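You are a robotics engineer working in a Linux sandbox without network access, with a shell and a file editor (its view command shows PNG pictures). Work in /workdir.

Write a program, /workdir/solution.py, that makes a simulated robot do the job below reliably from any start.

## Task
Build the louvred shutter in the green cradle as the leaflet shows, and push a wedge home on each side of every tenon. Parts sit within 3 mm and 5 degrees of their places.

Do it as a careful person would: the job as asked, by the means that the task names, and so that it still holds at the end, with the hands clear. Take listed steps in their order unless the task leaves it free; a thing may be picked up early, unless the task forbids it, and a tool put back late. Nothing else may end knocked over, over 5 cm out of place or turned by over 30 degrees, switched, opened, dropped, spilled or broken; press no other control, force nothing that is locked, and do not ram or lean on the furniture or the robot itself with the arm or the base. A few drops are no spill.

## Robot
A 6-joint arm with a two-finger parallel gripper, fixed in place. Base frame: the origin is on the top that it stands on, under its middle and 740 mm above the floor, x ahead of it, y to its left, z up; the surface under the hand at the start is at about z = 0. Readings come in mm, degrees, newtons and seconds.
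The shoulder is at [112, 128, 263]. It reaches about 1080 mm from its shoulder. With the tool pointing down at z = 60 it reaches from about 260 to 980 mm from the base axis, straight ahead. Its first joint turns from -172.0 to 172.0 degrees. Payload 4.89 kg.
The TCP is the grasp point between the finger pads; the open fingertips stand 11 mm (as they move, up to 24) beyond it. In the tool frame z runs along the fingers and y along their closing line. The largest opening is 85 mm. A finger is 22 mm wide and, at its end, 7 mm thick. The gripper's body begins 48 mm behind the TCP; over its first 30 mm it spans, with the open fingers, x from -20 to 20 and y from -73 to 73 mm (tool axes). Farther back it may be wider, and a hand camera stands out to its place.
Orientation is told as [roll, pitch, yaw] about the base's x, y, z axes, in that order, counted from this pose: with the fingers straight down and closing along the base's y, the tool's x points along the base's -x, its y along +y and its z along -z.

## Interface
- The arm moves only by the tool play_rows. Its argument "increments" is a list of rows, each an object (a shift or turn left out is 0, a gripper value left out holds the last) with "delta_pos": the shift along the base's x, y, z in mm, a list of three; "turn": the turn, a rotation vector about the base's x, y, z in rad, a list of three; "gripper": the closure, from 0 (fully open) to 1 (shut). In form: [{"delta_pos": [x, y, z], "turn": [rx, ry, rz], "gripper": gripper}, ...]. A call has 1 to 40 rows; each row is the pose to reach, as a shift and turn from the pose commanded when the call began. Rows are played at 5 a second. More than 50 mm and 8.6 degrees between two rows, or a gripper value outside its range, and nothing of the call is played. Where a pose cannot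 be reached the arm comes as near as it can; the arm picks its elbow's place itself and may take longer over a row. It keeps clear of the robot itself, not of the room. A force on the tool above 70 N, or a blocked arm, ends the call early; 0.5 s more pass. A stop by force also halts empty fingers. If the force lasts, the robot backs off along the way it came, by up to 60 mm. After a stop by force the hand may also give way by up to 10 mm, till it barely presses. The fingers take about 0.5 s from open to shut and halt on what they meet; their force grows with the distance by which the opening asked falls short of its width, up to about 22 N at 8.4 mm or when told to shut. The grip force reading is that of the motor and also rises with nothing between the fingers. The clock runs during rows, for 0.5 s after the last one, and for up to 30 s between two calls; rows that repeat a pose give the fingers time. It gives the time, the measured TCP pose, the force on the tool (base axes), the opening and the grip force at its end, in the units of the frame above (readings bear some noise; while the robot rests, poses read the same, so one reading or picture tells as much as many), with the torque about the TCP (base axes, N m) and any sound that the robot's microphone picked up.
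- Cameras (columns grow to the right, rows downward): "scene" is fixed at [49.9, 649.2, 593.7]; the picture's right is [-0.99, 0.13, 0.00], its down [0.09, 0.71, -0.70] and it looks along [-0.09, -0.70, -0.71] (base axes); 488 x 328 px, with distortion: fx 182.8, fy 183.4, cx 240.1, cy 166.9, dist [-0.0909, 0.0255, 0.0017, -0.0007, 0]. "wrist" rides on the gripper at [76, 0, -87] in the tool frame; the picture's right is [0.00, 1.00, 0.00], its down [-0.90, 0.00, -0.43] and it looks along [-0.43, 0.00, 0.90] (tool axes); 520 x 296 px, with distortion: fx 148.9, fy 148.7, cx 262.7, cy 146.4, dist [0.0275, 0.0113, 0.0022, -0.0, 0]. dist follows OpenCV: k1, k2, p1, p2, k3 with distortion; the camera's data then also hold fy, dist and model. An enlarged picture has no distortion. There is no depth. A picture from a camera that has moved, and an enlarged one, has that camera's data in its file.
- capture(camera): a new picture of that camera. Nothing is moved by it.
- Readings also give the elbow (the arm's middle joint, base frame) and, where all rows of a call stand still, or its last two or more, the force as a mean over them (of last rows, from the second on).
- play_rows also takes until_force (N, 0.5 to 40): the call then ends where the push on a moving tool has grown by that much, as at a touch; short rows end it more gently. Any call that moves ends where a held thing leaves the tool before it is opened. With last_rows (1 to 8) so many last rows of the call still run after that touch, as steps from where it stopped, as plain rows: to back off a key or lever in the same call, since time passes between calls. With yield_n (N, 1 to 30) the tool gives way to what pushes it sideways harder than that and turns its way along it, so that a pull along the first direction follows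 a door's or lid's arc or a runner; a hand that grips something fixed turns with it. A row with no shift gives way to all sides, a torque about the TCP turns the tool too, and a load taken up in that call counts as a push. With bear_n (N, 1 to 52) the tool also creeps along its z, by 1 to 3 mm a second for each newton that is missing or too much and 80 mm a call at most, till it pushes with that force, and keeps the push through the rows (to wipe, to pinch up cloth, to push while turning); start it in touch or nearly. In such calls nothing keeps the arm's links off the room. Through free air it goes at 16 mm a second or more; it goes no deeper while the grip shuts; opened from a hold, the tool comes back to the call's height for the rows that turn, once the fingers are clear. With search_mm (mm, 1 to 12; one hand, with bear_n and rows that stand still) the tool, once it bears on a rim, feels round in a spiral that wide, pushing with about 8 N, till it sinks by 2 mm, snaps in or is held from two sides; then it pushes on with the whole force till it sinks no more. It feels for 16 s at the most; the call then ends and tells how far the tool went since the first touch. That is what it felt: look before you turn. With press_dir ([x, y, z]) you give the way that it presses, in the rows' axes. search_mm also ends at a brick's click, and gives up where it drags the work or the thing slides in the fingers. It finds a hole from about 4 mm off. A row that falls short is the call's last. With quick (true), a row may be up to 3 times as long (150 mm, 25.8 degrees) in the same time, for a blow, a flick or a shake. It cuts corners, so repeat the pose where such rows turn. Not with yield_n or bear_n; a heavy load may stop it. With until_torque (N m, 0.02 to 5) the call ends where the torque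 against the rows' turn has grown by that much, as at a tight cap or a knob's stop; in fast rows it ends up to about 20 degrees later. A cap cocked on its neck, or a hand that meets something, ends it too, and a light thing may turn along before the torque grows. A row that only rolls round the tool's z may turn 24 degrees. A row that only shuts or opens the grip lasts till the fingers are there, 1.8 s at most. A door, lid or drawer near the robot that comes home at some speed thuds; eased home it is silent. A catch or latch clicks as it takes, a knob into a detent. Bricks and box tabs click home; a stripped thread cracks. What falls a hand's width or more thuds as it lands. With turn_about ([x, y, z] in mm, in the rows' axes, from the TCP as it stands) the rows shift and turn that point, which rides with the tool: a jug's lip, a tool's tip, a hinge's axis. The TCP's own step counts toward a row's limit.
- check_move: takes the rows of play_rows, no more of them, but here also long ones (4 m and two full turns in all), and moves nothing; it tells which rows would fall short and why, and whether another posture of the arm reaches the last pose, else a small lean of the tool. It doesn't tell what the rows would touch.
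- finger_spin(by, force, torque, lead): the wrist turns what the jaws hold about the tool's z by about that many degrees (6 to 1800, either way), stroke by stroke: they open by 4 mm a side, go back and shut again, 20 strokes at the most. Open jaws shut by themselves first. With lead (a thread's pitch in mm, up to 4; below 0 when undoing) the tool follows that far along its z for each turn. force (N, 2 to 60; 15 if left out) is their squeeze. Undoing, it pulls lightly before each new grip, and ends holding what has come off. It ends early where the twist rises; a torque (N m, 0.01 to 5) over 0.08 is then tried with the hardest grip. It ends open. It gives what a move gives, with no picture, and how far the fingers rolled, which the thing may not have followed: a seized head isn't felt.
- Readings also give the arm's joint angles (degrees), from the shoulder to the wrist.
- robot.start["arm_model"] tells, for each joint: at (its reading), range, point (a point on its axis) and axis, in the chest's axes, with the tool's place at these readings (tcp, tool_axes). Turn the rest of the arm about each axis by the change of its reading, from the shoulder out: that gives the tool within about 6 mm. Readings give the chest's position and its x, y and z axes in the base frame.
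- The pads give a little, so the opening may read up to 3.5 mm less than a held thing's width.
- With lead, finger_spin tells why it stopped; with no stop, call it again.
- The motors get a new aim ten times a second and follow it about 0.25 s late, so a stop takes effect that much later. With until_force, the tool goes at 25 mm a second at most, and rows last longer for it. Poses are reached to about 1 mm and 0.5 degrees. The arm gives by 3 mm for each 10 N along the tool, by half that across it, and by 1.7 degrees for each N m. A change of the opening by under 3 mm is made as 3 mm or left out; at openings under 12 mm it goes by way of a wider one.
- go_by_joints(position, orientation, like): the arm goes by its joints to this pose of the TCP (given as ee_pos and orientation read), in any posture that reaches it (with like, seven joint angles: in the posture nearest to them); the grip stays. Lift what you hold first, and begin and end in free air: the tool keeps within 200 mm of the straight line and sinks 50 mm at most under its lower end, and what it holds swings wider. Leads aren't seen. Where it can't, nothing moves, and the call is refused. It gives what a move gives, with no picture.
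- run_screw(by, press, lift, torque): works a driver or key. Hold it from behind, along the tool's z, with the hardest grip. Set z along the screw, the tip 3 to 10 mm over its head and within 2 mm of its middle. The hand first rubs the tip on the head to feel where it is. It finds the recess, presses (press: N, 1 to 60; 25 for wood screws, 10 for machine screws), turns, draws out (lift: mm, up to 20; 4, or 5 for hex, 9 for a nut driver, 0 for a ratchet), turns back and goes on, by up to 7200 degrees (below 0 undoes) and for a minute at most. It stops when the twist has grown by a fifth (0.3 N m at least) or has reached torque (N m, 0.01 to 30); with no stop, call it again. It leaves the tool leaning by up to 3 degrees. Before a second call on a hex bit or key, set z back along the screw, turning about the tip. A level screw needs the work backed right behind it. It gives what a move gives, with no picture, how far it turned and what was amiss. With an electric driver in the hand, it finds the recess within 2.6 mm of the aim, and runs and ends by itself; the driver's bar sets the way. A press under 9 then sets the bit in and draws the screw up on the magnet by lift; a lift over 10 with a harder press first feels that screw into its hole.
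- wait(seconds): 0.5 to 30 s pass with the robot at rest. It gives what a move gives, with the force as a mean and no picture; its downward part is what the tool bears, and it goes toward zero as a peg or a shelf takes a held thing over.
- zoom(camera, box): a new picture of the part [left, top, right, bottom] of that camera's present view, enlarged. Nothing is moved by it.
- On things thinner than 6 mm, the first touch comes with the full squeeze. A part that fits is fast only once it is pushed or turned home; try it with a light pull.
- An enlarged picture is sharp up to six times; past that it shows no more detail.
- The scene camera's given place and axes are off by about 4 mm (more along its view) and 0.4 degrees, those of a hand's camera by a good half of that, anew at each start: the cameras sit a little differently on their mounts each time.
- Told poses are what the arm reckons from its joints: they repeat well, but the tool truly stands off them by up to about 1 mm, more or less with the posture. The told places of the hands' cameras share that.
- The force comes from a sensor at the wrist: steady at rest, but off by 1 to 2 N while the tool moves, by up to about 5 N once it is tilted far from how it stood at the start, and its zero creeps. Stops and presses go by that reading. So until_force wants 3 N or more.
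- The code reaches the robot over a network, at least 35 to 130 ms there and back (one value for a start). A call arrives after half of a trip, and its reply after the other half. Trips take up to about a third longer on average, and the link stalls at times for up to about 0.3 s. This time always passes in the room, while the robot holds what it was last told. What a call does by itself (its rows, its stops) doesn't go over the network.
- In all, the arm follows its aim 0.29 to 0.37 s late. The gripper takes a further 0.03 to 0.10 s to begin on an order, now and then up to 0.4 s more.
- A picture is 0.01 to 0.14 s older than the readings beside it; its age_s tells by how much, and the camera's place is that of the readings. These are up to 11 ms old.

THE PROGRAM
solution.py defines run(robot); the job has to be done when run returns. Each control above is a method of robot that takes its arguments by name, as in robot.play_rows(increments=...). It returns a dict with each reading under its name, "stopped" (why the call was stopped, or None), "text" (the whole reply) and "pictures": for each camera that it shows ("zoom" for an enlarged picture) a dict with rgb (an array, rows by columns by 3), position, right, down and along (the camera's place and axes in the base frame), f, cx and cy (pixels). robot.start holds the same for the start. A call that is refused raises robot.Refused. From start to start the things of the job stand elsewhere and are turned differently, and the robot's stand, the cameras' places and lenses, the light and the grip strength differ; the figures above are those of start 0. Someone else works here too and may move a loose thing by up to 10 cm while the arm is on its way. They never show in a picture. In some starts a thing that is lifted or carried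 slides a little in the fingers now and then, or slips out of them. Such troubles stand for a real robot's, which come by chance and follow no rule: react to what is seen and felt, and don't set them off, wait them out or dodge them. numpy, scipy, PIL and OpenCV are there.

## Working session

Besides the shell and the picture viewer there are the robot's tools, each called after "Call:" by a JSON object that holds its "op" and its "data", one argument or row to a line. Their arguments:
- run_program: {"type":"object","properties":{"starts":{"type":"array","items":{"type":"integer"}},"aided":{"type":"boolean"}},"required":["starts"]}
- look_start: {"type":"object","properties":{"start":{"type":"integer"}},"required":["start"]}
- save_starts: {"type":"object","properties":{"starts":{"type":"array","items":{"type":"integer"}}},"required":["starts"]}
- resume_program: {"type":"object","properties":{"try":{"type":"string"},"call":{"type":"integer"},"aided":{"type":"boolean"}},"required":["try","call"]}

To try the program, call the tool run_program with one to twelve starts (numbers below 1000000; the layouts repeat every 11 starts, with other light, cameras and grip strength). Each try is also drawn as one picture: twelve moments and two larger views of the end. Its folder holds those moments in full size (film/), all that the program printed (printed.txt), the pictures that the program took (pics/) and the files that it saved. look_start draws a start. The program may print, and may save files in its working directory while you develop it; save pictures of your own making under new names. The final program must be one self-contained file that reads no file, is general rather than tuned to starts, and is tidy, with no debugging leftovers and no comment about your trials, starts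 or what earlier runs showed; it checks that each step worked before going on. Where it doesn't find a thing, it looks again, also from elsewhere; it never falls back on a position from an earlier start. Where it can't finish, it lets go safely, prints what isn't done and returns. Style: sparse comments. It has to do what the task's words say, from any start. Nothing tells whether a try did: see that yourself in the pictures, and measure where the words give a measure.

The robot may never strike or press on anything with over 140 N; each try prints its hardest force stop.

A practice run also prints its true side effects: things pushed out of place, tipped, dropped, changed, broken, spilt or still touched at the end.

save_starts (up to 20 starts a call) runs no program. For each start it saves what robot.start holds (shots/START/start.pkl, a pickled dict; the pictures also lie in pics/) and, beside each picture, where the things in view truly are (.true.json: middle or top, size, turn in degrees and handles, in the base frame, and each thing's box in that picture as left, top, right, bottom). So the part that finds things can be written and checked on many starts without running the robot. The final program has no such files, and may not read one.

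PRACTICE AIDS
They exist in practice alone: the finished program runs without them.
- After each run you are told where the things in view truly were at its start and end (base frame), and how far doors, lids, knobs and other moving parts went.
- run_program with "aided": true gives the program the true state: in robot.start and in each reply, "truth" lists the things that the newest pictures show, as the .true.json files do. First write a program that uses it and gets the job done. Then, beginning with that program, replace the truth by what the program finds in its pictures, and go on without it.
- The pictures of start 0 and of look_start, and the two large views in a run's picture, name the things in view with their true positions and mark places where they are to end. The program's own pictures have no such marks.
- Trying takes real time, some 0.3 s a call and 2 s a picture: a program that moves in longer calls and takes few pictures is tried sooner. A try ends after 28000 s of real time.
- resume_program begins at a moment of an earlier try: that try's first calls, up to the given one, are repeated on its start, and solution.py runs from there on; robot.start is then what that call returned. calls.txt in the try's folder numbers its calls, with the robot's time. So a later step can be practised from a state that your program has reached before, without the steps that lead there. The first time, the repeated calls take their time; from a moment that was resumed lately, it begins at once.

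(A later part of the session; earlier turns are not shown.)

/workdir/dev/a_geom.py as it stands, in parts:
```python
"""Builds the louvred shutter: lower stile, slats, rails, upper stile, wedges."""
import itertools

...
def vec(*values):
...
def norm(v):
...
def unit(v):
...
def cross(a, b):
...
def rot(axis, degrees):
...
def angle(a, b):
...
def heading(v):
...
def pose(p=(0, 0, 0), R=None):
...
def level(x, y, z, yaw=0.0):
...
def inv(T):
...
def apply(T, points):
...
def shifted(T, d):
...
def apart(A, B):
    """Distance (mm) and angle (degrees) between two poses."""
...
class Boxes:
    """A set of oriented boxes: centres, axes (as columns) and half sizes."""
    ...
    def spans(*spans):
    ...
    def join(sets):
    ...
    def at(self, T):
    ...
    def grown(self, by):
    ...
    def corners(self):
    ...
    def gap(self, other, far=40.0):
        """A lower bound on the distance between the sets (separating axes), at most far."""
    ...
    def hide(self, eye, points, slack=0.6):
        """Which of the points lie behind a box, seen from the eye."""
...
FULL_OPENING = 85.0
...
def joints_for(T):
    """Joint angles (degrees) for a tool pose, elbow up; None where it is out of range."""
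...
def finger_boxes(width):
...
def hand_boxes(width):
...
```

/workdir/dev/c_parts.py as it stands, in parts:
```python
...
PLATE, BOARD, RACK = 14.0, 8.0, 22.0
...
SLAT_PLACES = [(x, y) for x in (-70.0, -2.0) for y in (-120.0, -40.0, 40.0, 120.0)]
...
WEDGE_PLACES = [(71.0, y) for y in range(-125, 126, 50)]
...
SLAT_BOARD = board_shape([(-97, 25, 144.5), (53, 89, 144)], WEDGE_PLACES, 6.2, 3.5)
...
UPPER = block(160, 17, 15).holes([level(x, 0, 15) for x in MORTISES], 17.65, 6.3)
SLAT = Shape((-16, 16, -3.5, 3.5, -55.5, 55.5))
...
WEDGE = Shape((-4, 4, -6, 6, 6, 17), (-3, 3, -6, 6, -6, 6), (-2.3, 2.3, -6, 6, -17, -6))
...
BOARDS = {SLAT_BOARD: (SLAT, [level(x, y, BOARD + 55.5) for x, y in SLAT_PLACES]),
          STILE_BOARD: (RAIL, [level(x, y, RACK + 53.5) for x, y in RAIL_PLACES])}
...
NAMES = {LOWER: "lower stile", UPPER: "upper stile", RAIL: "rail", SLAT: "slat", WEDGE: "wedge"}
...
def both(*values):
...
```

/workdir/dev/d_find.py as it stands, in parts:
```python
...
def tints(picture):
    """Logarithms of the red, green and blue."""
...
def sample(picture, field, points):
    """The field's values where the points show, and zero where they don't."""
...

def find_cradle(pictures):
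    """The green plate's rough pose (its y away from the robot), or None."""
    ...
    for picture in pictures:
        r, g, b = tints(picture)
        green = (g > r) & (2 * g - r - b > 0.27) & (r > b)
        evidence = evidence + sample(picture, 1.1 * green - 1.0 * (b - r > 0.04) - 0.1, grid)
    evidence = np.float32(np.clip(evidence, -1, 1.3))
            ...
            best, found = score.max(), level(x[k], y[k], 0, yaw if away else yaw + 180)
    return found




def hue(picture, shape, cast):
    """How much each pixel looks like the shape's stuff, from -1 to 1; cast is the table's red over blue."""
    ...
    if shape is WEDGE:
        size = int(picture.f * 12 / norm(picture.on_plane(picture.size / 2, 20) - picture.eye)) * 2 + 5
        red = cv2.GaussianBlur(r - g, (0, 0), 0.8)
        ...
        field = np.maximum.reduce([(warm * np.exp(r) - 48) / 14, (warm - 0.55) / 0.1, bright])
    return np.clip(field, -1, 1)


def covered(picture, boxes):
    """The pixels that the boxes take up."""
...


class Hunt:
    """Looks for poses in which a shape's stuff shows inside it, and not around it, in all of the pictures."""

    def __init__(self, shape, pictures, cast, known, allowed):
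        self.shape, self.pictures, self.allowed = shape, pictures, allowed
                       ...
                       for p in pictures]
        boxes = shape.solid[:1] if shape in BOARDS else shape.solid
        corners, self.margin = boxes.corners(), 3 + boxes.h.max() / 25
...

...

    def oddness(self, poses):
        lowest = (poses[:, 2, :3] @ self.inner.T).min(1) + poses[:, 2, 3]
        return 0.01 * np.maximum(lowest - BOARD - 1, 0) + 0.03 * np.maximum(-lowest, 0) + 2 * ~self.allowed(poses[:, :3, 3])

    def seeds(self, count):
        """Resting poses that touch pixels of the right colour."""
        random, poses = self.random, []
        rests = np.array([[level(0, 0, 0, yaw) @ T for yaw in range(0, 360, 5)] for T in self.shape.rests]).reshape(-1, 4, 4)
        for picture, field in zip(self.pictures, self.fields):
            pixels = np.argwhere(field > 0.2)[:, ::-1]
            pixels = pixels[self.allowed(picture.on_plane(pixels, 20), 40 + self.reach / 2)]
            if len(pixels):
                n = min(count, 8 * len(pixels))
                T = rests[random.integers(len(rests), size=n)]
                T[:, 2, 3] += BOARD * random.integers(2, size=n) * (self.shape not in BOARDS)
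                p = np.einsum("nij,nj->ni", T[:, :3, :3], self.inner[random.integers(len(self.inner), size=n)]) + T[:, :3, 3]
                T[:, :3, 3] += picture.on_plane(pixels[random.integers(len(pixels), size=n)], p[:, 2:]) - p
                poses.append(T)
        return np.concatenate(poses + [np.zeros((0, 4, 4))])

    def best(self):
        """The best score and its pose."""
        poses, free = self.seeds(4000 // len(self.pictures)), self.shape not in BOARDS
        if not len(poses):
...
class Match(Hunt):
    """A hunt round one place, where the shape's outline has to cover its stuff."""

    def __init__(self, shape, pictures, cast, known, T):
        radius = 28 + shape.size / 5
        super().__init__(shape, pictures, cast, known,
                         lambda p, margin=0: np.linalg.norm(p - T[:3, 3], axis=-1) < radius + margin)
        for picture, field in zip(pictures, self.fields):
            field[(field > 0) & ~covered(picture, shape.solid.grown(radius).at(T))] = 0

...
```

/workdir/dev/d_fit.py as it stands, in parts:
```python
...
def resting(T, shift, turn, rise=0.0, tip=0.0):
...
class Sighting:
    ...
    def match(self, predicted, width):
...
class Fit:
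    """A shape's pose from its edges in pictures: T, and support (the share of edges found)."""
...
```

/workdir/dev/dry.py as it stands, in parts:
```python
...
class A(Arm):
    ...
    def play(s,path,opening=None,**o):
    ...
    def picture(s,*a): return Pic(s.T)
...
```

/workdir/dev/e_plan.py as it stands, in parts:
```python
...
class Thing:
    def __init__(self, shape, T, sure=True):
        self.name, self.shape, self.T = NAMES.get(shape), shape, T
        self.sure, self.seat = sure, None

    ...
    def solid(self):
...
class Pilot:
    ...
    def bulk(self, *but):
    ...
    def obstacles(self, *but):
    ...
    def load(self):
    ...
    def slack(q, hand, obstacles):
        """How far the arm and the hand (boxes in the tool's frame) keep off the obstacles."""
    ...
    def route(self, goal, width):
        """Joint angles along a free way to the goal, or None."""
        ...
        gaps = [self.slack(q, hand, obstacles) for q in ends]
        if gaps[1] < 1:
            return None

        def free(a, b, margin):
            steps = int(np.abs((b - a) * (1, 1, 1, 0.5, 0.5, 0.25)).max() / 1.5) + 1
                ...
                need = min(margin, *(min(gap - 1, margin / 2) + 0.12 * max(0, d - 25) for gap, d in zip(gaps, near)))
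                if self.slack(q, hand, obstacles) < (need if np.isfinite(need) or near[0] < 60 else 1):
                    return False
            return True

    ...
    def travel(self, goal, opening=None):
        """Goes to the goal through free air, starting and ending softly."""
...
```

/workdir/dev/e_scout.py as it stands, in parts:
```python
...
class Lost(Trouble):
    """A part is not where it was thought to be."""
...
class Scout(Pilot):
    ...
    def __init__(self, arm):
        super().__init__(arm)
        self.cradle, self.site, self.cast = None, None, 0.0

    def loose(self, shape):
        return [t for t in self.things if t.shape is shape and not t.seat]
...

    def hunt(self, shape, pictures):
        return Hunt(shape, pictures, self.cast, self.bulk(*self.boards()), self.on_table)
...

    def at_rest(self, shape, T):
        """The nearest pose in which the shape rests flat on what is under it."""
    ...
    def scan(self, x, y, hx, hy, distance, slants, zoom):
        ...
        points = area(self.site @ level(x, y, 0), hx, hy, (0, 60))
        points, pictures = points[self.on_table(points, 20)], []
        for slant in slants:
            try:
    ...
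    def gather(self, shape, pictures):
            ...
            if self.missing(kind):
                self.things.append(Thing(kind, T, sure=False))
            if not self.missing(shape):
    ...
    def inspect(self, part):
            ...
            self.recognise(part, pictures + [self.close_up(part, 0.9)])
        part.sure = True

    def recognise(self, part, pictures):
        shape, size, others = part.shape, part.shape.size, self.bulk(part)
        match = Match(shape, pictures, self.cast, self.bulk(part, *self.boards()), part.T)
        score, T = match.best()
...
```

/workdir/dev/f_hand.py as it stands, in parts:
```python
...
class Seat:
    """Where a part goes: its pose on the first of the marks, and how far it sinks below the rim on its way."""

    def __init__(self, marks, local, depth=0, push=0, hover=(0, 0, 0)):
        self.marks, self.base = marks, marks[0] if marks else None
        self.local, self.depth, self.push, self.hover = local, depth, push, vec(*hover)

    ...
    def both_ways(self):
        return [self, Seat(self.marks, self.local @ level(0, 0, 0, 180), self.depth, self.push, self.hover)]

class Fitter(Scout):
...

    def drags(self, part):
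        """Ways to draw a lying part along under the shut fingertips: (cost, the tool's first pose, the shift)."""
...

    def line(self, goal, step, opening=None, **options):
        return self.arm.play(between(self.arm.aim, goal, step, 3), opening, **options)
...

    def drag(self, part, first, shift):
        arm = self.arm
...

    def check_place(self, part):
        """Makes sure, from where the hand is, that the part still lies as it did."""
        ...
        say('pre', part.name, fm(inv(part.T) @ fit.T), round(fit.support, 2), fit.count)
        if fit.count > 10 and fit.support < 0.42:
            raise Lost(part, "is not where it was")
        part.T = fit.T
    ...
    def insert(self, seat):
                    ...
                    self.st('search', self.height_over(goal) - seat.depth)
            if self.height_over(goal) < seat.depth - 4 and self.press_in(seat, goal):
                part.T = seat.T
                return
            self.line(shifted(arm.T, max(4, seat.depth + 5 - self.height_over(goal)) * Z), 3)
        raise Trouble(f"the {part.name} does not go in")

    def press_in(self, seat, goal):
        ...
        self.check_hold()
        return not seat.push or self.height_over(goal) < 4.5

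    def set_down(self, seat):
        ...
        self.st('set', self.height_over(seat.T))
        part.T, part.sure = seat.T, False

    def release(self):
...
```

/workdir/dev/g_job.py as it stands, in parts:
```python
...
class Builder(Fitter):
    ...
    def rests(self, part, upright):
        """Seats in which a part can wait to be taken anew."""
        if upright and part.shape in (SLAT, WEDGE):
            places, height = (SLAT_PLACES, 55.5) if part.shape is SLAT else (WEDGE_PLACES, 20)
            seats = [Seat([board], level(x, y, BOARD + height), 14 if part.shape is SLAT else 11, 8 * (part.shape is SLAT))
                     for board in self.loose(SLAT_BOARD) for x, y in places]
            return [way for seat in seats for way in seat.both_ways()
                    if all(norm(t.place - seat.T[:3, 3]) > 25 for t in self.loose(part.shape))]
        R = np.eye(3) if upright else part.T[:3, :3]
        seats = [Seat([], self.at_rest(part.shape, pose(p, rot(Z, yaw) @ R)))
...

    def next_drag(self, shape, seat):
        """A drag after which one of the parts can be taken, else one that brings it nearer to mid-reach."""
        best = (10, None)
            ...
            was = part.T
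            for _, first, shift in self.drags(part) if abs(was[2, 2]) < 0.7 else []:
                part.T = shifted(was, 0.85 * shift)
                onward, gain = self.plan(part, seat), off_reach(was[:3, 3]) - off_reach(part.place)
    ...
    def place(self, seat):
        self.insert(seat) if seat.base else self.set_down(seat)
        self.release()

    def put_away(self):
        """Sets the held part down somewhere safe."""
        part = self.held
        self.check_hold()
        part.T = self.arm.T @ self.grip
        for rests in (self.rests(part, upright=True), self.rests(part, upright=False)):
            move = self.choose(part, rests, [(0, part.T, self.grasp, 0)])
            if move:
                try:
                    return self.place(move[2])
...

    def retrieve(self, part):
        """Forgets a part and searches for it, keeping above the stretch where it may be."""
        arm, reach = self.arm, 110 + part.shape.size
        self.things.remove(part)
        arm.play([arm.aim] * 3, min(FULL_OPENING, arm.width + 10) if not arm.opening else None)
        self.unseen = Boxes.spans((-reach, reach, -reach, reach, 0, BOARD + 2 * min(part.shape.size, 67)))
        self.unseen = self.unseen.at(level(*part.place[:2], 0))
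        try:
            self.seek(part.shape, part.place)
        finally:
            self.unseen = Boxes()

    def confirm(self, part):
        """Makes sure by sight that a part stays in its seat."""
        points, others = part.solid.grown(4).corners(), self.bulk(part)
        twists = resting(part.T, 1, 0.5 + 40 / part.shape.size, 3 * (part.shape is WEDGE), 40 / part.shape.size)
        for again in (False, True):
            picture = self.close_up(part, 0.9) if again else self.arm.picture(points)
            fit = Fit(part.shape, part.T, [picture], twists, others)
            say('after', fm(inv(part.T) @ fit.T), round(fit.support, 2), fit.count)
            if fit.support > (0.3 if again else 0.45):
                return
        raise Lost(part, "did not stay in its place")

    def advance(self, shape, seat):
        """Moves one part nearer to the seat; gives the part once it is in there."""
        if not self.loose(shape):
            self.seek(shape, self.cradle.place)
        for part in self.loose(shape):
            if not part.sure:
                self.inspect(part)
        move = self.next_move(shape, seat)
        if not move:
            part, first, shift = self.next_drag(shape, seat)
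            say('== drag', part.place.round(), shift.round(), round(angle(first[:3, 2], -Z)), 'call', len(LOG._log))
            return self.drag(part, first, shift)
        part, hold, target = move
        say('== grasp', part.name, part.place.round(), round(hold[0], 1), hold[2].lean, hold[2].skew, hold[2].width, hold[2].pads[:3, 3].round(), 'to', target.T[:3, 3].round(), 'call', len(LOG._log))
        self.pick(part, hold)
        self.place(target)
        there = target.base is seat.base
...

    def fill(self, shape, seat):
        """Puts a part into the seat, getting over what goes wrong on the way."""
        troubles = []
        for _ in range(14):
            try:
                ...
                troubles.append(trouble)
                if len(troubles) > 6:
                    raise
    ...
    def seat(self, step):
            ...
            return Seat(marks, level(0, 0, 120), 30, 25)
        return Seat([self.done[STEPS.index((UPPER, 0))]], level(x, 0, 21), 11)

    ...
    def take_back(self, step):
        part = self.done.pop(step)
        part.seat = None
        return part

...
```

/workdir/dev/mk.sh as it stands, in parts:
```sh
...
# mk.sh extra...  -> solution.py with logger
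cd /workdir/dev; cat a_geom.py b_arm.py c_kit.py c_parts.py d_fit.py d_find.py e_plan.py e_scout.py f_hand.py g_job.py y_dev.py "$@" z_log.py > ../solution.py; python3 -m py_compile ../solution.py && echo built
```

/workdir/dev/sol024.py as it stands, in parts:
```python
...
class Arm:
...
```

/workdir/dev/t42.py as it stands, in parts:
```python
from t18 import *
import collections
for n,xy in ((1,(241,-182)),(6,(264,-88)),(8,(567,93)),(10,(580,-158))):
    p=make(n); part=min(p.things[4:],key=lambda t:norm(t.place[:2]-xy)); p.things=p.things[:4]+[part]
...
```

```bash
cd /workdir/runs; python3 - <<'EOF'
import re,glob,numpy as np,collections
S=collections.defaultdict(list); P=collections.defaultdict(list)
for f in sorted(glob.glob('0[23][369]*/notes.txt')):
    for l in open(f):
        if l.startswith('== grasp'): name=l.split()[2]
        m=re.match(r'(after|pre [a-z ]*) ?\[(.*?)\]\[.*\] ([\d.]+) (\d+)',l)
        if m: (S if m[1]=='after' else P)[name].append((float(m[3]),np.linalg.norm([float(v) for v in m[2].split()]),int(m[4])))
for D in (S,P):
  for k,v in D.items(): v=np.array(v); print(k,len(v),np.sort(v[:,0])[:6],np.sort(v[:,1])[-4:].round(1),np.sort(v[:,2])[:3])
EOF
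cd ../dev; cat > t54.py <<'EOF'
from t50 import *
p=offline('/workdir/runs/033_start106/'+[f for f in sorted(os.listdir('/workdir/runs/033_start106')) if f.startswith('state_4')][0]); print(len(p.done))
L=pickle.load(open('/workdir/runs/033_start106/log.pkl','rb')); r=L[439][2]; print(r['ee_pos'],r['orientation'],r['joint angles'])
w=min(p.loose(WEDGE),key=lambda t:norm(t.place-(165,-72,17))); w.T=level(165,-72,17,-92)
c,hold,seat=p.plan(w,p.seat(13)); g=hold[2]; w.T=hold[1]; print(g.lean,g.width)
p.held,p.grip=w,inv(g.tool); a=p.arm; a.width=9
for rise in (0,20,45):
    a.aim=shifted(w.T@g.pick,rise*Z); a.q=joints_for(a.aim); goal=shifted(seat.T,41*Z)@g.tool
    print(rise,a.q,joints_for(goal),p.slack(a.q,hand_boxes(9)+p.load(),p.obstacles()),p.slack(joints_for(goal),hand_boxes(9)+p.load(),p.obstacles()),p.route(goal,9) is not None)
EOF
OMP_NUM_THREADS=1 python3 t54.py; sed -n 173,214p a_geom.py
```

```text
lower 13 [0.86 0.87 0.87 0.87 0.87 0.87] [0.9 0.9 1.3 1.4] [118. 119. 122.]
slat 104 [0.62 0.65 0.66 0.67 0.67 0.67] [1.6 1.6 1.6 1.8] [110. 112. 112.]
rail 39 [0.58 0.59 0.61 0.64 0.64 0.67] [1.2 1.3 1.3 2.1] [ 61. 104. 111.]
upper 13 [0.82 0.83 0.83 0.83 0.83 0.84] [0.8 0.8 0.8 0.9] [55. 58. 59.]
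wedge 69 [0.6  0.73 0.74 0.75 0.75 0.76] [4.4 5.4 7.8 8.1] [26. 26. 26.]
lower 16 [0.85 0.86 0.86 0.87 0.87 0.87] [0.7 0.7 0.8 0.9] [120. 120. 121.]
slat 107 [0.66 0.67 0.68 0.68 0.68 0.68] [1.5 1.6 1.6 1.6] [116. 116. 119.]
rail 45 [0.58 0.59 0.6  0.62 0.62 0.62] [1.7 1.7 1.7 2. ] [81. 99. 99.]
upper 15 [0.84 0.85 0.85 0.85 0.85 0.86] [0.9 1.  1.3 1.5] [55. 57. 57.]
wedge 89 [0.   0.15 0.47 0.47 0.54 0.54] [2.1 2.6 3.2 5.4] [ 0. 30. 30.]
13
[246.8, -84.5, 93.8] [-0.2, 38.1, -45.0] [-55.5, 6.4, 0.0, 143.7, 112.5, 96.7, -8.3]
38 8.6
0 [-44.05565166  15.95456199 157.13553662 142.97206478 114.35582299
 -35.40959999] [-3.79810425 41.72444879 63.52536288 74.72203194 66.18023944 34.40568775] 2.1316282072803006e-14 22.0 False
20 [-44.05565166   9.20062495 156.61925036 135.70184148 114.35582299
 -35.40959999] [-3.79810425 41.72444879 63.52536288 74.72203194 66.18023944 34.40568775] 12.000000000000064 22.0 False
45 [-44.05565166   1.32304047 155.51757748 126.72258412 114.35582299
 -35.40959999] [-3.79810425 41.72444879 63.52536288 74.72203194 66.18023944 34.40568775] -inf 22.0 True

def joints_for(T):
    """Joint angles (degrees) for a tool pose, elbow up; None where it is out of range."""
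    t = T[:3, 2]
    w = T[:3, 3] - HAND * t - SHOULDER
    rho = np.hypot(w[0], w[1])
    if rho <= SIDE + 1:
        return None
    q1 = np.arctan2(w[1], w[0]) - np.arcsin(SIDE / rho)
    out, left = vec(np.cos(q1), np.sin(q1), 0), vec(-np.sin(q1), np.cos(q1), 0)
    a = unit(cross(t, left))
    w = w - WRIST * a
    r, z = w @ out, w[2]
    bend = (r * r + z * z - UPPER_ARM ** 2 - FOREARM ** 2) / (2 * UPPER_ARM * FOREARM)
    if abs(bend) > 1:
        return None
    q3 = np.arccos(bend)
    q2 = np.arctan2(r, z) - np.arctan2(FOREARM * np.sin(q3), UPPER_ARM + FOREARM * bend)
    q4 = (q2 + q3 - np.arctan2(-a[2], a @ out) + 1.33) % (2 * np.pi) - 1.33
    q6 = np.arctan2(-cross(t, a) @ T[:3, 0], -a @ T[:3, 0])
    q = np.degrees([q1, q2, q3, q4, np.arccos(np.clip(t @ left, -1, 1)), q6])
    return q if (q >= JOINT_LOW).all() and (q <= JOINT_HIGH).all() else None


def arm_frames(q):
    """The tool's pose and the arm's links (as boxes) at these joint angles."""
    q1, q2, q3, q4, q5, q6 = np.radians(q)
    out, left = vec(np.cos(q1), np.sin(q1), 0), vec(-np.sin(q1), np.cos(q1), 0)
    upper, fore = (out * np.sin(b) + Z * np.cos(b) for b in (q2, q2 + q3))
    a = out * np.cos(q2 + q3 - q4) - Z * np.sin(q2 + q3 - q4)
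    t = cross(left, a) * np.sin(q5) + left * np.cos(q5)
    x = -a * np.cos(q6) - cross(t, a) * np.sin(q6)
    elbow = SHOULDER + UPPER_ARM * upper
    wrist = elbow + FOREARM * fore
    neck = wrist + SIDE * left + WRIST * a
    links = [(SHOULDER + 138 * left + upper * 212, upper, left, (275, 58, 58)),
             (elbow + 7 * left + fore * 196, fore, left, (240, 48, 48)),
             (wrist + 40 * left, left, a, (92, 42, 42)),
             (neck - 55 * a, a, left, (100, 42, 42)),
             (neck + 25 * t, t, a, (80, 42, 42))]
    boxes = Boxes([k[0] for k in links], [np.array([k[1], k[2], cross(k[1], k[2])]).T for k in links],
                  [k[3] for k in links])
```

```bash
cd /workdir/dev; python3 - <<'EOF'
def edit(f,*pairs):
    s=open(f).read()
    for a,b in pairs:
        if isinstance(a,tuple):
            i=s.index(a[0]); j=s.index(a[1],i); s=s[:i]+b+s[j:]
        else:
            assert s.count(a)==1,(f,a,s.count(a)); s=s.replace(a,b)
    open(f,'w').write(s)
open('ed.py','w').write('''def edit(f,*pairs):
    s=open(f).read()
    for a,b in pairs:
        if isinstance(a,tuple):
            i=s.index(a[0]); j=s.index(a[1],i); s=s[:i]+b+s[j:]
        else:
            assert s.count(a)==1,(f,a,s.count(a)); s=s.replace(a,b)
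    open(f,'w').write(s)
''')
edit('e_plan.py',
("""        if gaps[1] < 1:
            return None
""","""        if gaps[1] < 1:
            return None
        cramped, gaps[0] = np.isinf(gaps[0]), max(gaps[0], -5)
"""),
("""                if self.slack(q, hand, obstacles) < (need if np.isfinite(need) or near[0] < 60 else 1):
                    return False
""","""                slack = self.slack(q, hand, obstacles)
                # Close to its own body, the arm may stay that close while it gets away.
                if slack < need and not (np.isinf(slack) and near[0] < 60 and (cramped or margin < 10)):
                    return False
"""))
edit('d_find.py',
("""def find_cradle(pictures):""",'''def greens(picture):
    r, g, b = tints(picture)
    return (g > r) & (2 * g - r - b > 0.27) & (r > b)


def find_cradle(pictures):'''),
("""        r, g, b = tints(picture)
        green = (g > r) & (2 * g - r - b > 0.27) & (r > b)
        evidence = evidence + sample(picture, 1.1 * green - 1.0 * (b - r > 0.04) - 0.1, grid)""",
"""        r, _, b = tints(picture)
        evidence = evidence + sample(picture, 1.1 * greens(picture) - 1.0 * (b - r > 0.04) - 0.1, grid)"""),
("    return found\n\n\n\n\n","    return found\n\n\n"),
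("def hue(picture, shape, cast):","def hue(picture, shape, cast, height):"),
("picture.on_plane(picture.size / 2, 20)","picture.on_plane(picture.size / 2, height)"),
("    return np.clip(field, -1, 1)","    return np.where(greens(picture), -1, np.clip(field, -1, 1))"),
(("def covered(","class Hunt:"),'''def covered(picture, boxes, stage=Boxes()):
    """The pixels that the boxes take up, but for what lies behind the stage's top."""
    pixels = np.dstack(np.meshgrid(*[(np.arange(n // 4) + 0.5) * n / (n // 4) - 0.5 for n in picture.size]))
    far = picture.eye + 3000 * picture.rays(pixels).reshape(-1, 3)
    if len(stage.c):
        on_top = picture.on_plane(pixels, stage.corners()[..., 2].max() + 3).reshape(-1, 3)
        far = np.where((tops_under(stage.grown(5), on_top) > 0)[:, None], on_top, far)
    mask = np.float32(boxes.hide(picture.eye, far).reshape(pixels.shape[:2]))
    return cv2.resize(mask, picture.rgb.shape[1::-1]) > 0.2


def tops_under(boxes, points):
    """The height of the highest of the level boxes that each point lies on or over; else zero."""
    local = np.einsum("nij,...ni->...nj", boxes.a, points[..., None, :] - boxes.c)
    tops = (boxes.c + boxes.h)[:, 2]
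    under = (np.abs(local) < boxes.h)[..., :2].all(-1) & (tops < points[..., 2:] + 15)
    return (under * tops).max(-1, initial=0)


'''),
(("    def __init__(self, shape, pictures, cast, known, allowed):","        boxes = shape.solid[:1]"),'''    def __init__(self, shape, pictures, scout, known, allowed):
        self.shape, self.pictures, self.allowed = shape, pictures, allowed
        self.random = random = np.random.default_rng(2)
        self.floors, self.decoys = scout.floors(), np.reshape(scout.decoys[shape], (-1, 3))
        stage = scout.stage() if shape is WEDGE else Boxes()
        self.levels = [0] if shape in BOARDS else [0, 0, BOARD, BOARD, PLATE, RACK, *(stage.c + stage.h)[:, 2]]
        self.fields = [np.float32(hue(p, shape, scout.cast, max(self.levels) ** 0.9 + 4)
                                  * ~covered(p, known.grown(2) + p.hand.grown(3) + p.body, stage)) for p in pictures]
'''),
(("    def oddness(","    def seeds("),'''    def oddness(self, poses):
        """A penalty for floating, for sinking into the table and for places that deceived before."""
        places = poses[:, :3, 3]
        lowest = (poses[:, 2, :3] @ self.inner.T).min(1) + places[:, 2]
        floating = np.maximum(lowest - np.maximum(tops_under(self.floors, places), BOARD) - 1, 0)
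        decoys = (np.linalg.norm(places[:, None] - self.decoys, axis=2) < 35).sum(1)
        return 0.01 * floating + 0.03 * np.maximum(-lowest, 0) + 0.15 * decoys + 2 * ~self.allowed(places)

'''),
(("            pixels = np.argwhere(field > 0.2)","        return np.concatenate(poses + "),'''            pixels = np.argwhere(field > 0.2)[:, ::-1]
            for height in self.levels:
                spots = picture.on_plane(pixels, height + 12)
                able = pixels[self.allowed(spots, 40 + self.reach / 2)
                              & (tops_under(self.floors.grown((20, 20, 0)), spots) >= height)]
                if len(able):
                    n = min(count // len(self.levels), 2 * len(able)) + 1
                    T = rests[random.integers(len(rests), size=n)]
                    T[:, 2, 3] += height
                    p = np.einsum("nij,nj->ni", T[:, :3, :3], self.inner[random.integers(len(self.inner), size=n)]) + T[:, :3, 3]
                    T[:, :3, 3] += picture.on_plane(able[random.integers(len(able), size=n)], p[:, 2:]) - p
                    poses.append(T)
'''),
("self.seeds(4000 // len(self.pictures))","self.seeds(6000 // len(self.pictures))"),
("    def __init__(self, shape, pictures, cast, known, T):","    def __init__(self, shape, pictures, scout, known, T):"),
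("super().__init__(shape, pictures, cast, known,","super().__init__(shape, pictures, scout, known,"),
("        for picture, field in zip(pictures, self.fields):\n            field[(field > 0)","        self.decoys = self.decoys[:0]\n        for picture, field in zip(pictures, self.fields):\n            field[(field > 0)"),
)
edit('e_scout.py',
("        self.cradle, self.site, self.cast = None, None, 0.0\n","        self.cradle, self.site, self.cast = None, None, 0.0\n        self.decoys, self.last_lost = collections.defaultdict(list), {}\n"),
(("    def hunt(self","    def at_rest("),'''    def stage(self):
        """The upper stile once it is fitted: a wedge may come to lie on it."""
        return Boxes.join(t.solid for t in self.things if t.shape is UPPER and t.seat)

    def floors(self):
        return Boxes.join(t.solid for t in self.boards() + [self.cradle]) + self.stage()

    def floor(self, p):
        return float(tops_under(self.floors(), p))

    def hunt(self, shape, pictures):
        return Hunt(shape, pictures, self, self.bulk(self.cradle, *self.boards()), self.on_table)

'''),
("Match(shape, pictures, self.cast, self.bulk(part, *self.boards()), part.T)","Match(shape, pictures, self, self.bulk(part, self.cradle, *self.boards()), part.T)"),
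("        points, pictures = points[self.on_table(points, 20)], []\n","""        raised = self.stage().corners().reshape(-1, 3)
        raised = raised[(np.abs(apply(inv(self.site), raised)[:, :2] - (x, y)) < (hx, hy)).all(1)]
        points, pictures = np.vstack([points[self.on_table(points, 20)], np.repeat(raised, 6, 0)]), []
"""),
("self.things.append(Thing(kind, T, sure=False))","self.things.append(Thing(kind, T, sure=False, known=False))"),
("        part.sure = True\n","        part.sure = part.known = True\n"),
)
edit('e_plan.py',("""    def __init__(self, shape, T, sure=True):
        self.name, self.shape, self.T = NAMES.get(shape), shape, T
        self.sure, self.seat = sure, None""",'''    """Something on the table. It is known once it was seen from close by, and sure while that pose holds."""

    def __init__(self, shape, T, sure=True, known=True):
        self.name, self.shape, self.T = NAMES.get(shape), shape, T
        self.sure, self.known, self.seat = sure, known, None'''))
edit('f_hand.py',
(("    def drags(self","    def line(self"),'''    def shove_poses(self, part, d):
        """The tool's poses with the shut fingertips behind a lying part and just off its floor, the most upright first."""
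        obstacles, tips, poses = self.obstacles(part), finger_boxes(0).corners().reshape(-1, 3), []
        foot, across = vec(*part.place[:2], self.floor(part.place) + 2), cross(Z, d)
        for lean, yaw, rolled in itertools.product([0] + both(15, 28, 40), (90, 270, 0, 180), (0, 1)):
            R = tool_turn(heading(d) + yaw, lean * (1 - rolled), lean * rolled)
            low = tips @ R.T
            low = low[low[:, 2] < low[:, 2].min() + 0.1]
            for side in [0] + both(3, 6, 9)[:int(np.ptp(low @ across) / 3.5)] if lean or not rolled else []:
                T = pose(foot - low.mean(0) + side * across, R)
                while hand_boxes(0).at(T).gap(part.solid, 5) < 4:
                    T = shifted(T, -2 * d)
                if self.room_at(T, [0], obstacles, [0 * Z, 25 * Z]) >= 1:
                    poses.append((abs(lean) + abs(side), T))
                    break
        return poses

    def shoves(self, part):
        """Ways to push a lying part along: (cost, the tool's first pose, the shift)."""
        obstacles, lifted, found = self.obstacles(part), shifted(part.T, 2 * Z), []
        bearing = heading(min(self.boards() + [self.cradle], key=lambda thing: norm(thing.place - part.place)).T[:3, 0])
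        least = min(0.3, part.shape.solid.at(lifted).gap(obstacles, 1) - 0.3)
        for way in range(0, 360, 15):
            d, able = rot(Z, bearing + way) @ X, None
            for length in range(15, 151, 15):
                moved = part.shape.solid.at(shifted(lifted, length * d))
                if moved.gap(obstacles, 1) < least or self.floor(part.place + length * d) != self.floor(part.place):
                    break
                able = self.shove_poses(part, d) if able is None else able
                while able and self.room_at(able[0][1], [0], obstacles, [(length + 5) * d, length * d + 25 * Z]) < 1:
                    able = able[1:]
                if able and length % 30 == 0:
                    found.append((able[0][0] + length / 3 - 2 * moved.gap(self.bulk(part), 15), able[0][1], length * d))
        return sorted(found, key=lambda shove: shove[0])

'''),
(("    def drag(self","    def check_place("),'''    def shove(self, part, first, shift):
        arm = self.arm
        self.travel(shifted(first, 25 * Z), 0)
        self.check_place(part)
        part.sure = False
        if self.line(shifted(first, 3 * Z), 5, until_force=4) and self.touch(8):
            self.st('shove floor', arm.T[2, 3] - first[2, 3])
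            self.rise(1.8, 2)
            self.line(shifted(arm.aim, shift + 5 * unit(shift)), 4, until_force=7)
            self.st('shoved', (arm.T - first)[:3, 3] @ unit(shift))
            part.T = shifted(part.T, max(0, (arm.T - first)[:3, 3] @ unit(shift) - 5) * unit(shift))
            self.line(shifted(arm.aim, 2 * Z - 3 * unit(shift)), 4)
        self.rise(25, 8)

'''),
("        return not seat.push or self.height_over(goal) < 4.5","        return self.height_over(goal) < (4.5 if seat.push else 3.5)"),
("""            if self.height_over(goal) < seat.depth - 4 and self.press_in(seat, goal):
                part.T = seat.T
                return
""","""            if self.height_over(goal) < seat.depth - 4 and self.press_in(seat, goal):
                # A wedge drops the last of its way.
                part.T = shifted(seat.T, -seat.drop * Z)
                return
"""),
("    def __init__(self, marks, local, depth=0, push=0, hover=(0, 0, 0)):","    def __init__(self, marks, local, depth=0, push=0, hover=(0, 0, 0), drop=0):"),
("self.local, self.depth, self.push, self.hover = local, depth, push, vec(*hover)","self.local, self.depth, self.push, self.hover, self.drop = local, depth, push, vec(*hover), drop"),
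("self.depth, self.push, self.hover)]","self.depth, self.push, self.hover, self.drop)]"),
("                # A wedge drops the last of its way.\n",""),
('''    """Where a part goes: its pose on the first of the marks, and how far it sinks below the rim on its way."""''',
 '''    """Where a part is let go: its pose on the first of the marks, how far it has sunk below the rim by then,
    the push that it takes, the offset from which it is first sighted, and how far it then drops by itself."""'''),
("""        if fit.count > 10 and fit.support < 0.42:
            raise Lost(part, "is not where it was")""","""        if fit.count > 10 and (fit.support < 0.42 or apart(fit.T, part.T)[0] > 5):
            raise Lost(part, "is not where it was")"""),
)
edit('g_job.py',
(("        if upright and part.shape in (SLAT, WEDGE):","            return [way for seat"),'''        if upright and part.shape in (SLAT, WEDGE):
            boards = self.loose(SLAT_BOARD)
            if part.shape is SLAT:
                seats = [Seat(boards, level(x, y, BOARD + 55.5), 14, 8) for x, y in SLAT_PLACES]
            else:
                seats = [Seat(boards, level(x, y, BOARD + 20), 11, drop=3) for x, y in WEDGE_PLACES]
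'''),
("    def next_drag(self","    def next_shove(self"),
('"""A drag after which','"""A push after which'),
("self.drags(part) if","self.shoves(part) if"),
("shifted(was, 0.85 * shift)","shifted(was, shift)"),
("""        self.insert(seat) if seat.base else self.set_down(seat)
        self.release()""","""        part = self.held
        if seat.base:
            self.insert(seat)
        else:
            self.set_down(seat)
        part.sure = bool(seat.base) and not seat.drop
        self.release()"""),
(("    def retrieve(","    def fill("),'''    def retrieve(self, part):
        """Forgets a part and searches for it, keeping above the stretch where it may be."""
        arm, reach = self.arm, 110 + part.shape.size
        self.things.remove(part)
        if part.known:
            self.last_lost[part.shape] = part.place
        else:
            self.decoys[part.shape].append(part.place)
        near = self.last_lost.get(part.shape, part.place)
        arm.play([arm.aim] * 3, min(FULL_OPENING, arm.width + 10) if not arm.opening else None)
        self.unseen = Boxes.spans((-reach, reach, -reach, reach, 0, BOARD + 2 * min(part.shape.size, 67)))
        self.unseen = self.unseen.at(level(*near[:2], 0))
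        try:
            self.seek(part.shape, near)
        finally:
            self.unseen = Boxes()

    def confirm(self, part):
        """Makes sure by sight that a part stays in its seat; in doubt, from a second side too."""
        twists = resting(part.T, 1, 0.5 + 40 / part.shape.size, 3 * (part.shape is WEDGE), 40 / part.shape.size)
        pictures = []
        for support, shift in ((0.56, 3.5), (0.48, 8)):
            pictures.append(self.close_up(part, 0.9) if pictures else self.arm.picture(part.solid.grown(4).corners()))
            fit = Fit(part.shape, part.T, pictures, twists, self.bulk(part))
            say('after', fm(inv(part.T) @ fit.T), round(fit.support, 2), fit.count)
            if fit.support > support and apart(fit.T, part.T)[0] < shift and norm((fit.T - part.T)[:2, 3]) < 3:
                return
        raise Lost(part, "did not stay in its place")

    def advance(self, shape, seat):
        """Moves one part nearer to the seat; gives the part once it is in there."""
        if not self.loose(shape):
            self.seek(shape, self.last_lost.get(shape, self.cradle.place))
        for part in self.loose(shape):
            if not part.sure:
                self.inspect(part)
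        move = self.next_move(shape, seat)
        if not move:
            part, first, shift = self.next_shove(shape, seat)
            say('== drag', part.place.round(), shift.round(), round(angle(first[:3, 2], -Z)), 'call', len(LOG._log))
            return self.shove(part, first, shift)
        part, hold, target = move
        say('== grasp', part.name, part.place.round(), round(hold[0], 1), hold[2].lean, hold[2].skew, hold[2].width, hold[2].pads[:3, 3].round(), 'to', target.T[:3, 3].round(), 'call', len(LOG._log))
        self.pick(part, hold)
        self.place(target)
        if target.base is not seat.base:
            return None
        self.confirm(part)
        return part

'''),
("for _ in range(14):","for _ in range(24):"),
("if len(troubles) > 6:","if len(troubles) > 9:"),
("level(x, 0, 21), 11)","level(x, 0, 21), 11, drop=7)"),
("        part.seat = None\n","        part.seat, part.sure = None, False\n"),
)
edit('f_hand.py',("        part.T, part.sure = seat.T, False\n","        part.T = seat.T\n"))
edit('a_geom.py',("import itertools","import collections\nimport itertools"))
EOF
sed -n 93,158p a_geom.py; head -14 a_geom.py
```

```text
class Boxes:
    """A set of oriented boxes: centres, axes (as columns) and half sizes."""

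    def __init__(self, centres=(), axes=(), halves=()):
        self.c = np.array(centres, float).reshape(-1, 3)
        self.a = np.array(axes, float).reshape(-1, 3, 3)
        self.h = np.array(halves, float).reshape(-1, 3)

    @staticmethod
    def spans(*spans):
        s = np.array(spans, float).reshape(-1, 3, 2)
        return Boxes(s.mean(2), [np.eye(3)] * len(s), np.abs(s[..., 1] - s[..., 0]) / 2)

    @staticmethod
    def join(sets):
        sets = list(sets) + [Boxes()]
        return Boxes(*(np.concatenate([getattr(s, k) for s in sets]) for k in "cah"))

    def __add__(self, other):
        return Boxes.join([self, other])

    def at(self, T):
        return Boxes(apply(T, self.c), T[:3, :3] @ self.a, self.h)

    def __getitem__(self, which):
        return Boxes(self.c[which], self.a[which], self.h[which])

    def grown(self, by):
        return Boxes(self.c, self.a, self.h + by)

    def corners(self):
        return self.c[:, None] + np.einsum("nij,nkj->nki", self.a, CORNERS * self.h[:, None])

    def gap(self, other, far=40.0):
        """A lower bound on the distance between the sets (separating axes), at most far."""
        if not len(self.c) or not len(other.c):
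            return far
        reach = [np.einsum("nij,nj->ni", np.abs(s.a), s.h) for s in (self, other)]
        d = other.c[None] - self.c[:, None]
        i, j = np.nonzero((np.abs(d) - reach[0][:, None] - reach[1][None]).max(2) < far)
        if not len(i):
            return far
        a, b = self.a[i].transpose(0, 2, 1), other.a[j].transpose(0, 2, 1)
        mixed = np.cross(a[:, :, None], b[:, None]).reshape(-1, 9, 3)
        length = np.linalg.norm(mixed, axis=2, keepdims=True)
        mixed = np.where(length > 1e-3, mixed / np.maximum(length, 1e-3), a[:, :1])
        axes = np.concatenate([a, b, mixed], 1)
        room = (np.abs(axes @ d[i, j][..., None]) - np.abs(axes @ self.a[i]) @ self.h[i][..., None]
                - np.abs(axes @ other.a[j]) @ other.h[j][..., None])
        return min(far, float(room.max(1).min()))

    def hide(self, eye, points, slack=0.6):
        """Which of the points lie behind a box, seen from the eye."""
        if not len(self.c) or not len(points):
            return np.zeros(len(points), bool)
        rays = points - eye
        length = np.linalg.norm(rays, axis=1)
        d = (rays / length[:, None]) @ self.a
        d = np.where(np.abs(d) < 1e-9, 1e-9, d)
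        o = np.einsum("nij,ni->nj", self.a, eye - self.c)[:, None]
        one, two = (-self.h[:, None] - o) / d, (self.h[:, None] - o) / d
        near, far = np.minimum(one, two).max(2), np.maximum(one, two).min(2)
        return ((near < far) & (near > 0) & (near < length - slack)).any(0)


"""Builds the louvred shutter: lower stile, slats, rails, upper stile, wedges."""
import collections
import itertools

import cv2
import numpy as np
from scipy import ndimage
from scipy.spatial.transform import Rotation

# ---------------------------------------------------------------- geometry

X, Y, Z = np.eye(3)
DOWN = np.diag([-1.0, 1.0, -1.0])
CORNERS = np.array(list(itertools.product((-1.0, 1.0), repeat=3)))
```

```bash
cd /workdir; ls; ls dev; cat dev/mk.sh; wc -l dev/[a-g]_*.py dev/y_dev.py dev/z_log.py
```

```text
__pycache__
dev
mont.py
pics
runs
shots
solution.py
start0
tools_list.py
a_geom.py
b_arm.py
ba.py
base0.py
c_kit.py
c_parts.py
cal014.pkl
cal014b.pkl
ck.py
d_find.py
d_fit.py
dbg.py
dry.py
e1.py
e10.py
e11.py
e12.py
e13.py
e14.py
e15.py
e16.py
e17.py
e2.py
e3.py
e4.py
e5.py
e6.py
e7.py
e8.py
e9.py
e_plan.py
e_scout.py
ed.py
f_hand.old
f_hand.py
fake.py
g_job.old
g_job.py
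insp.pkl
lg.py
lib.py
mk.sh
mounts.pkl
off.py
replay.py
rp.py
sm.py
sol024.py
sv.py
t1.py
t10.py
t11.py
t12.py
t13.py
t14.py
t15.py
t16.py
t17.py
t18.py
t19.py
t2.py
t20.py
t21.py
t22.py
t23.py
t24.py
t25.py
t26.py
t27.py
t28.py
t29.py
t3.py
t30.py
t31.py
t32.py
t33.py
t34.py
t35.py
t36.py
t37.py
t38.py
t39.py
t4.py
t40.py
t41.py
t42.py
t43.py
t44.py
t45.py
t46.py
t47.py
t48.py
t49.py
t5.py
t50.py
t51.py
t52.py
t53.py
t54.py
t6.py
t7.py
t8.py
t9.py
truths.py
w_world.py
worlds.pkl
y_dev.py
z_log.py
#!/bin/bash
# mk.sh extra...  -> solution.py with logger
cd /workdir/dev; cat a_geom.py b_arm.py c_kit.py c_parts.py d_fit.py d_find.py e_plan.py e_scout.py f_hand.py g_job.py y_dev.py "$@" z_log.py > ../solution.py; python3 -m py_compile ../solution.py && echo built
  246 dev/a_geom.py
  133 dev/b_arm.py
   64 dev/c_kit.py
  133 dev/c_parts.py
  195 dev/d_find.py
  152 dev/d_fit.py
  168 dev/e_plan.py
  241 dev/e_scout.py
  363 dev/f_hand.py
  297 dev/g_job.py
   19 dev/y_dev.py
   25 dev/z_log.py
 2036 total
```

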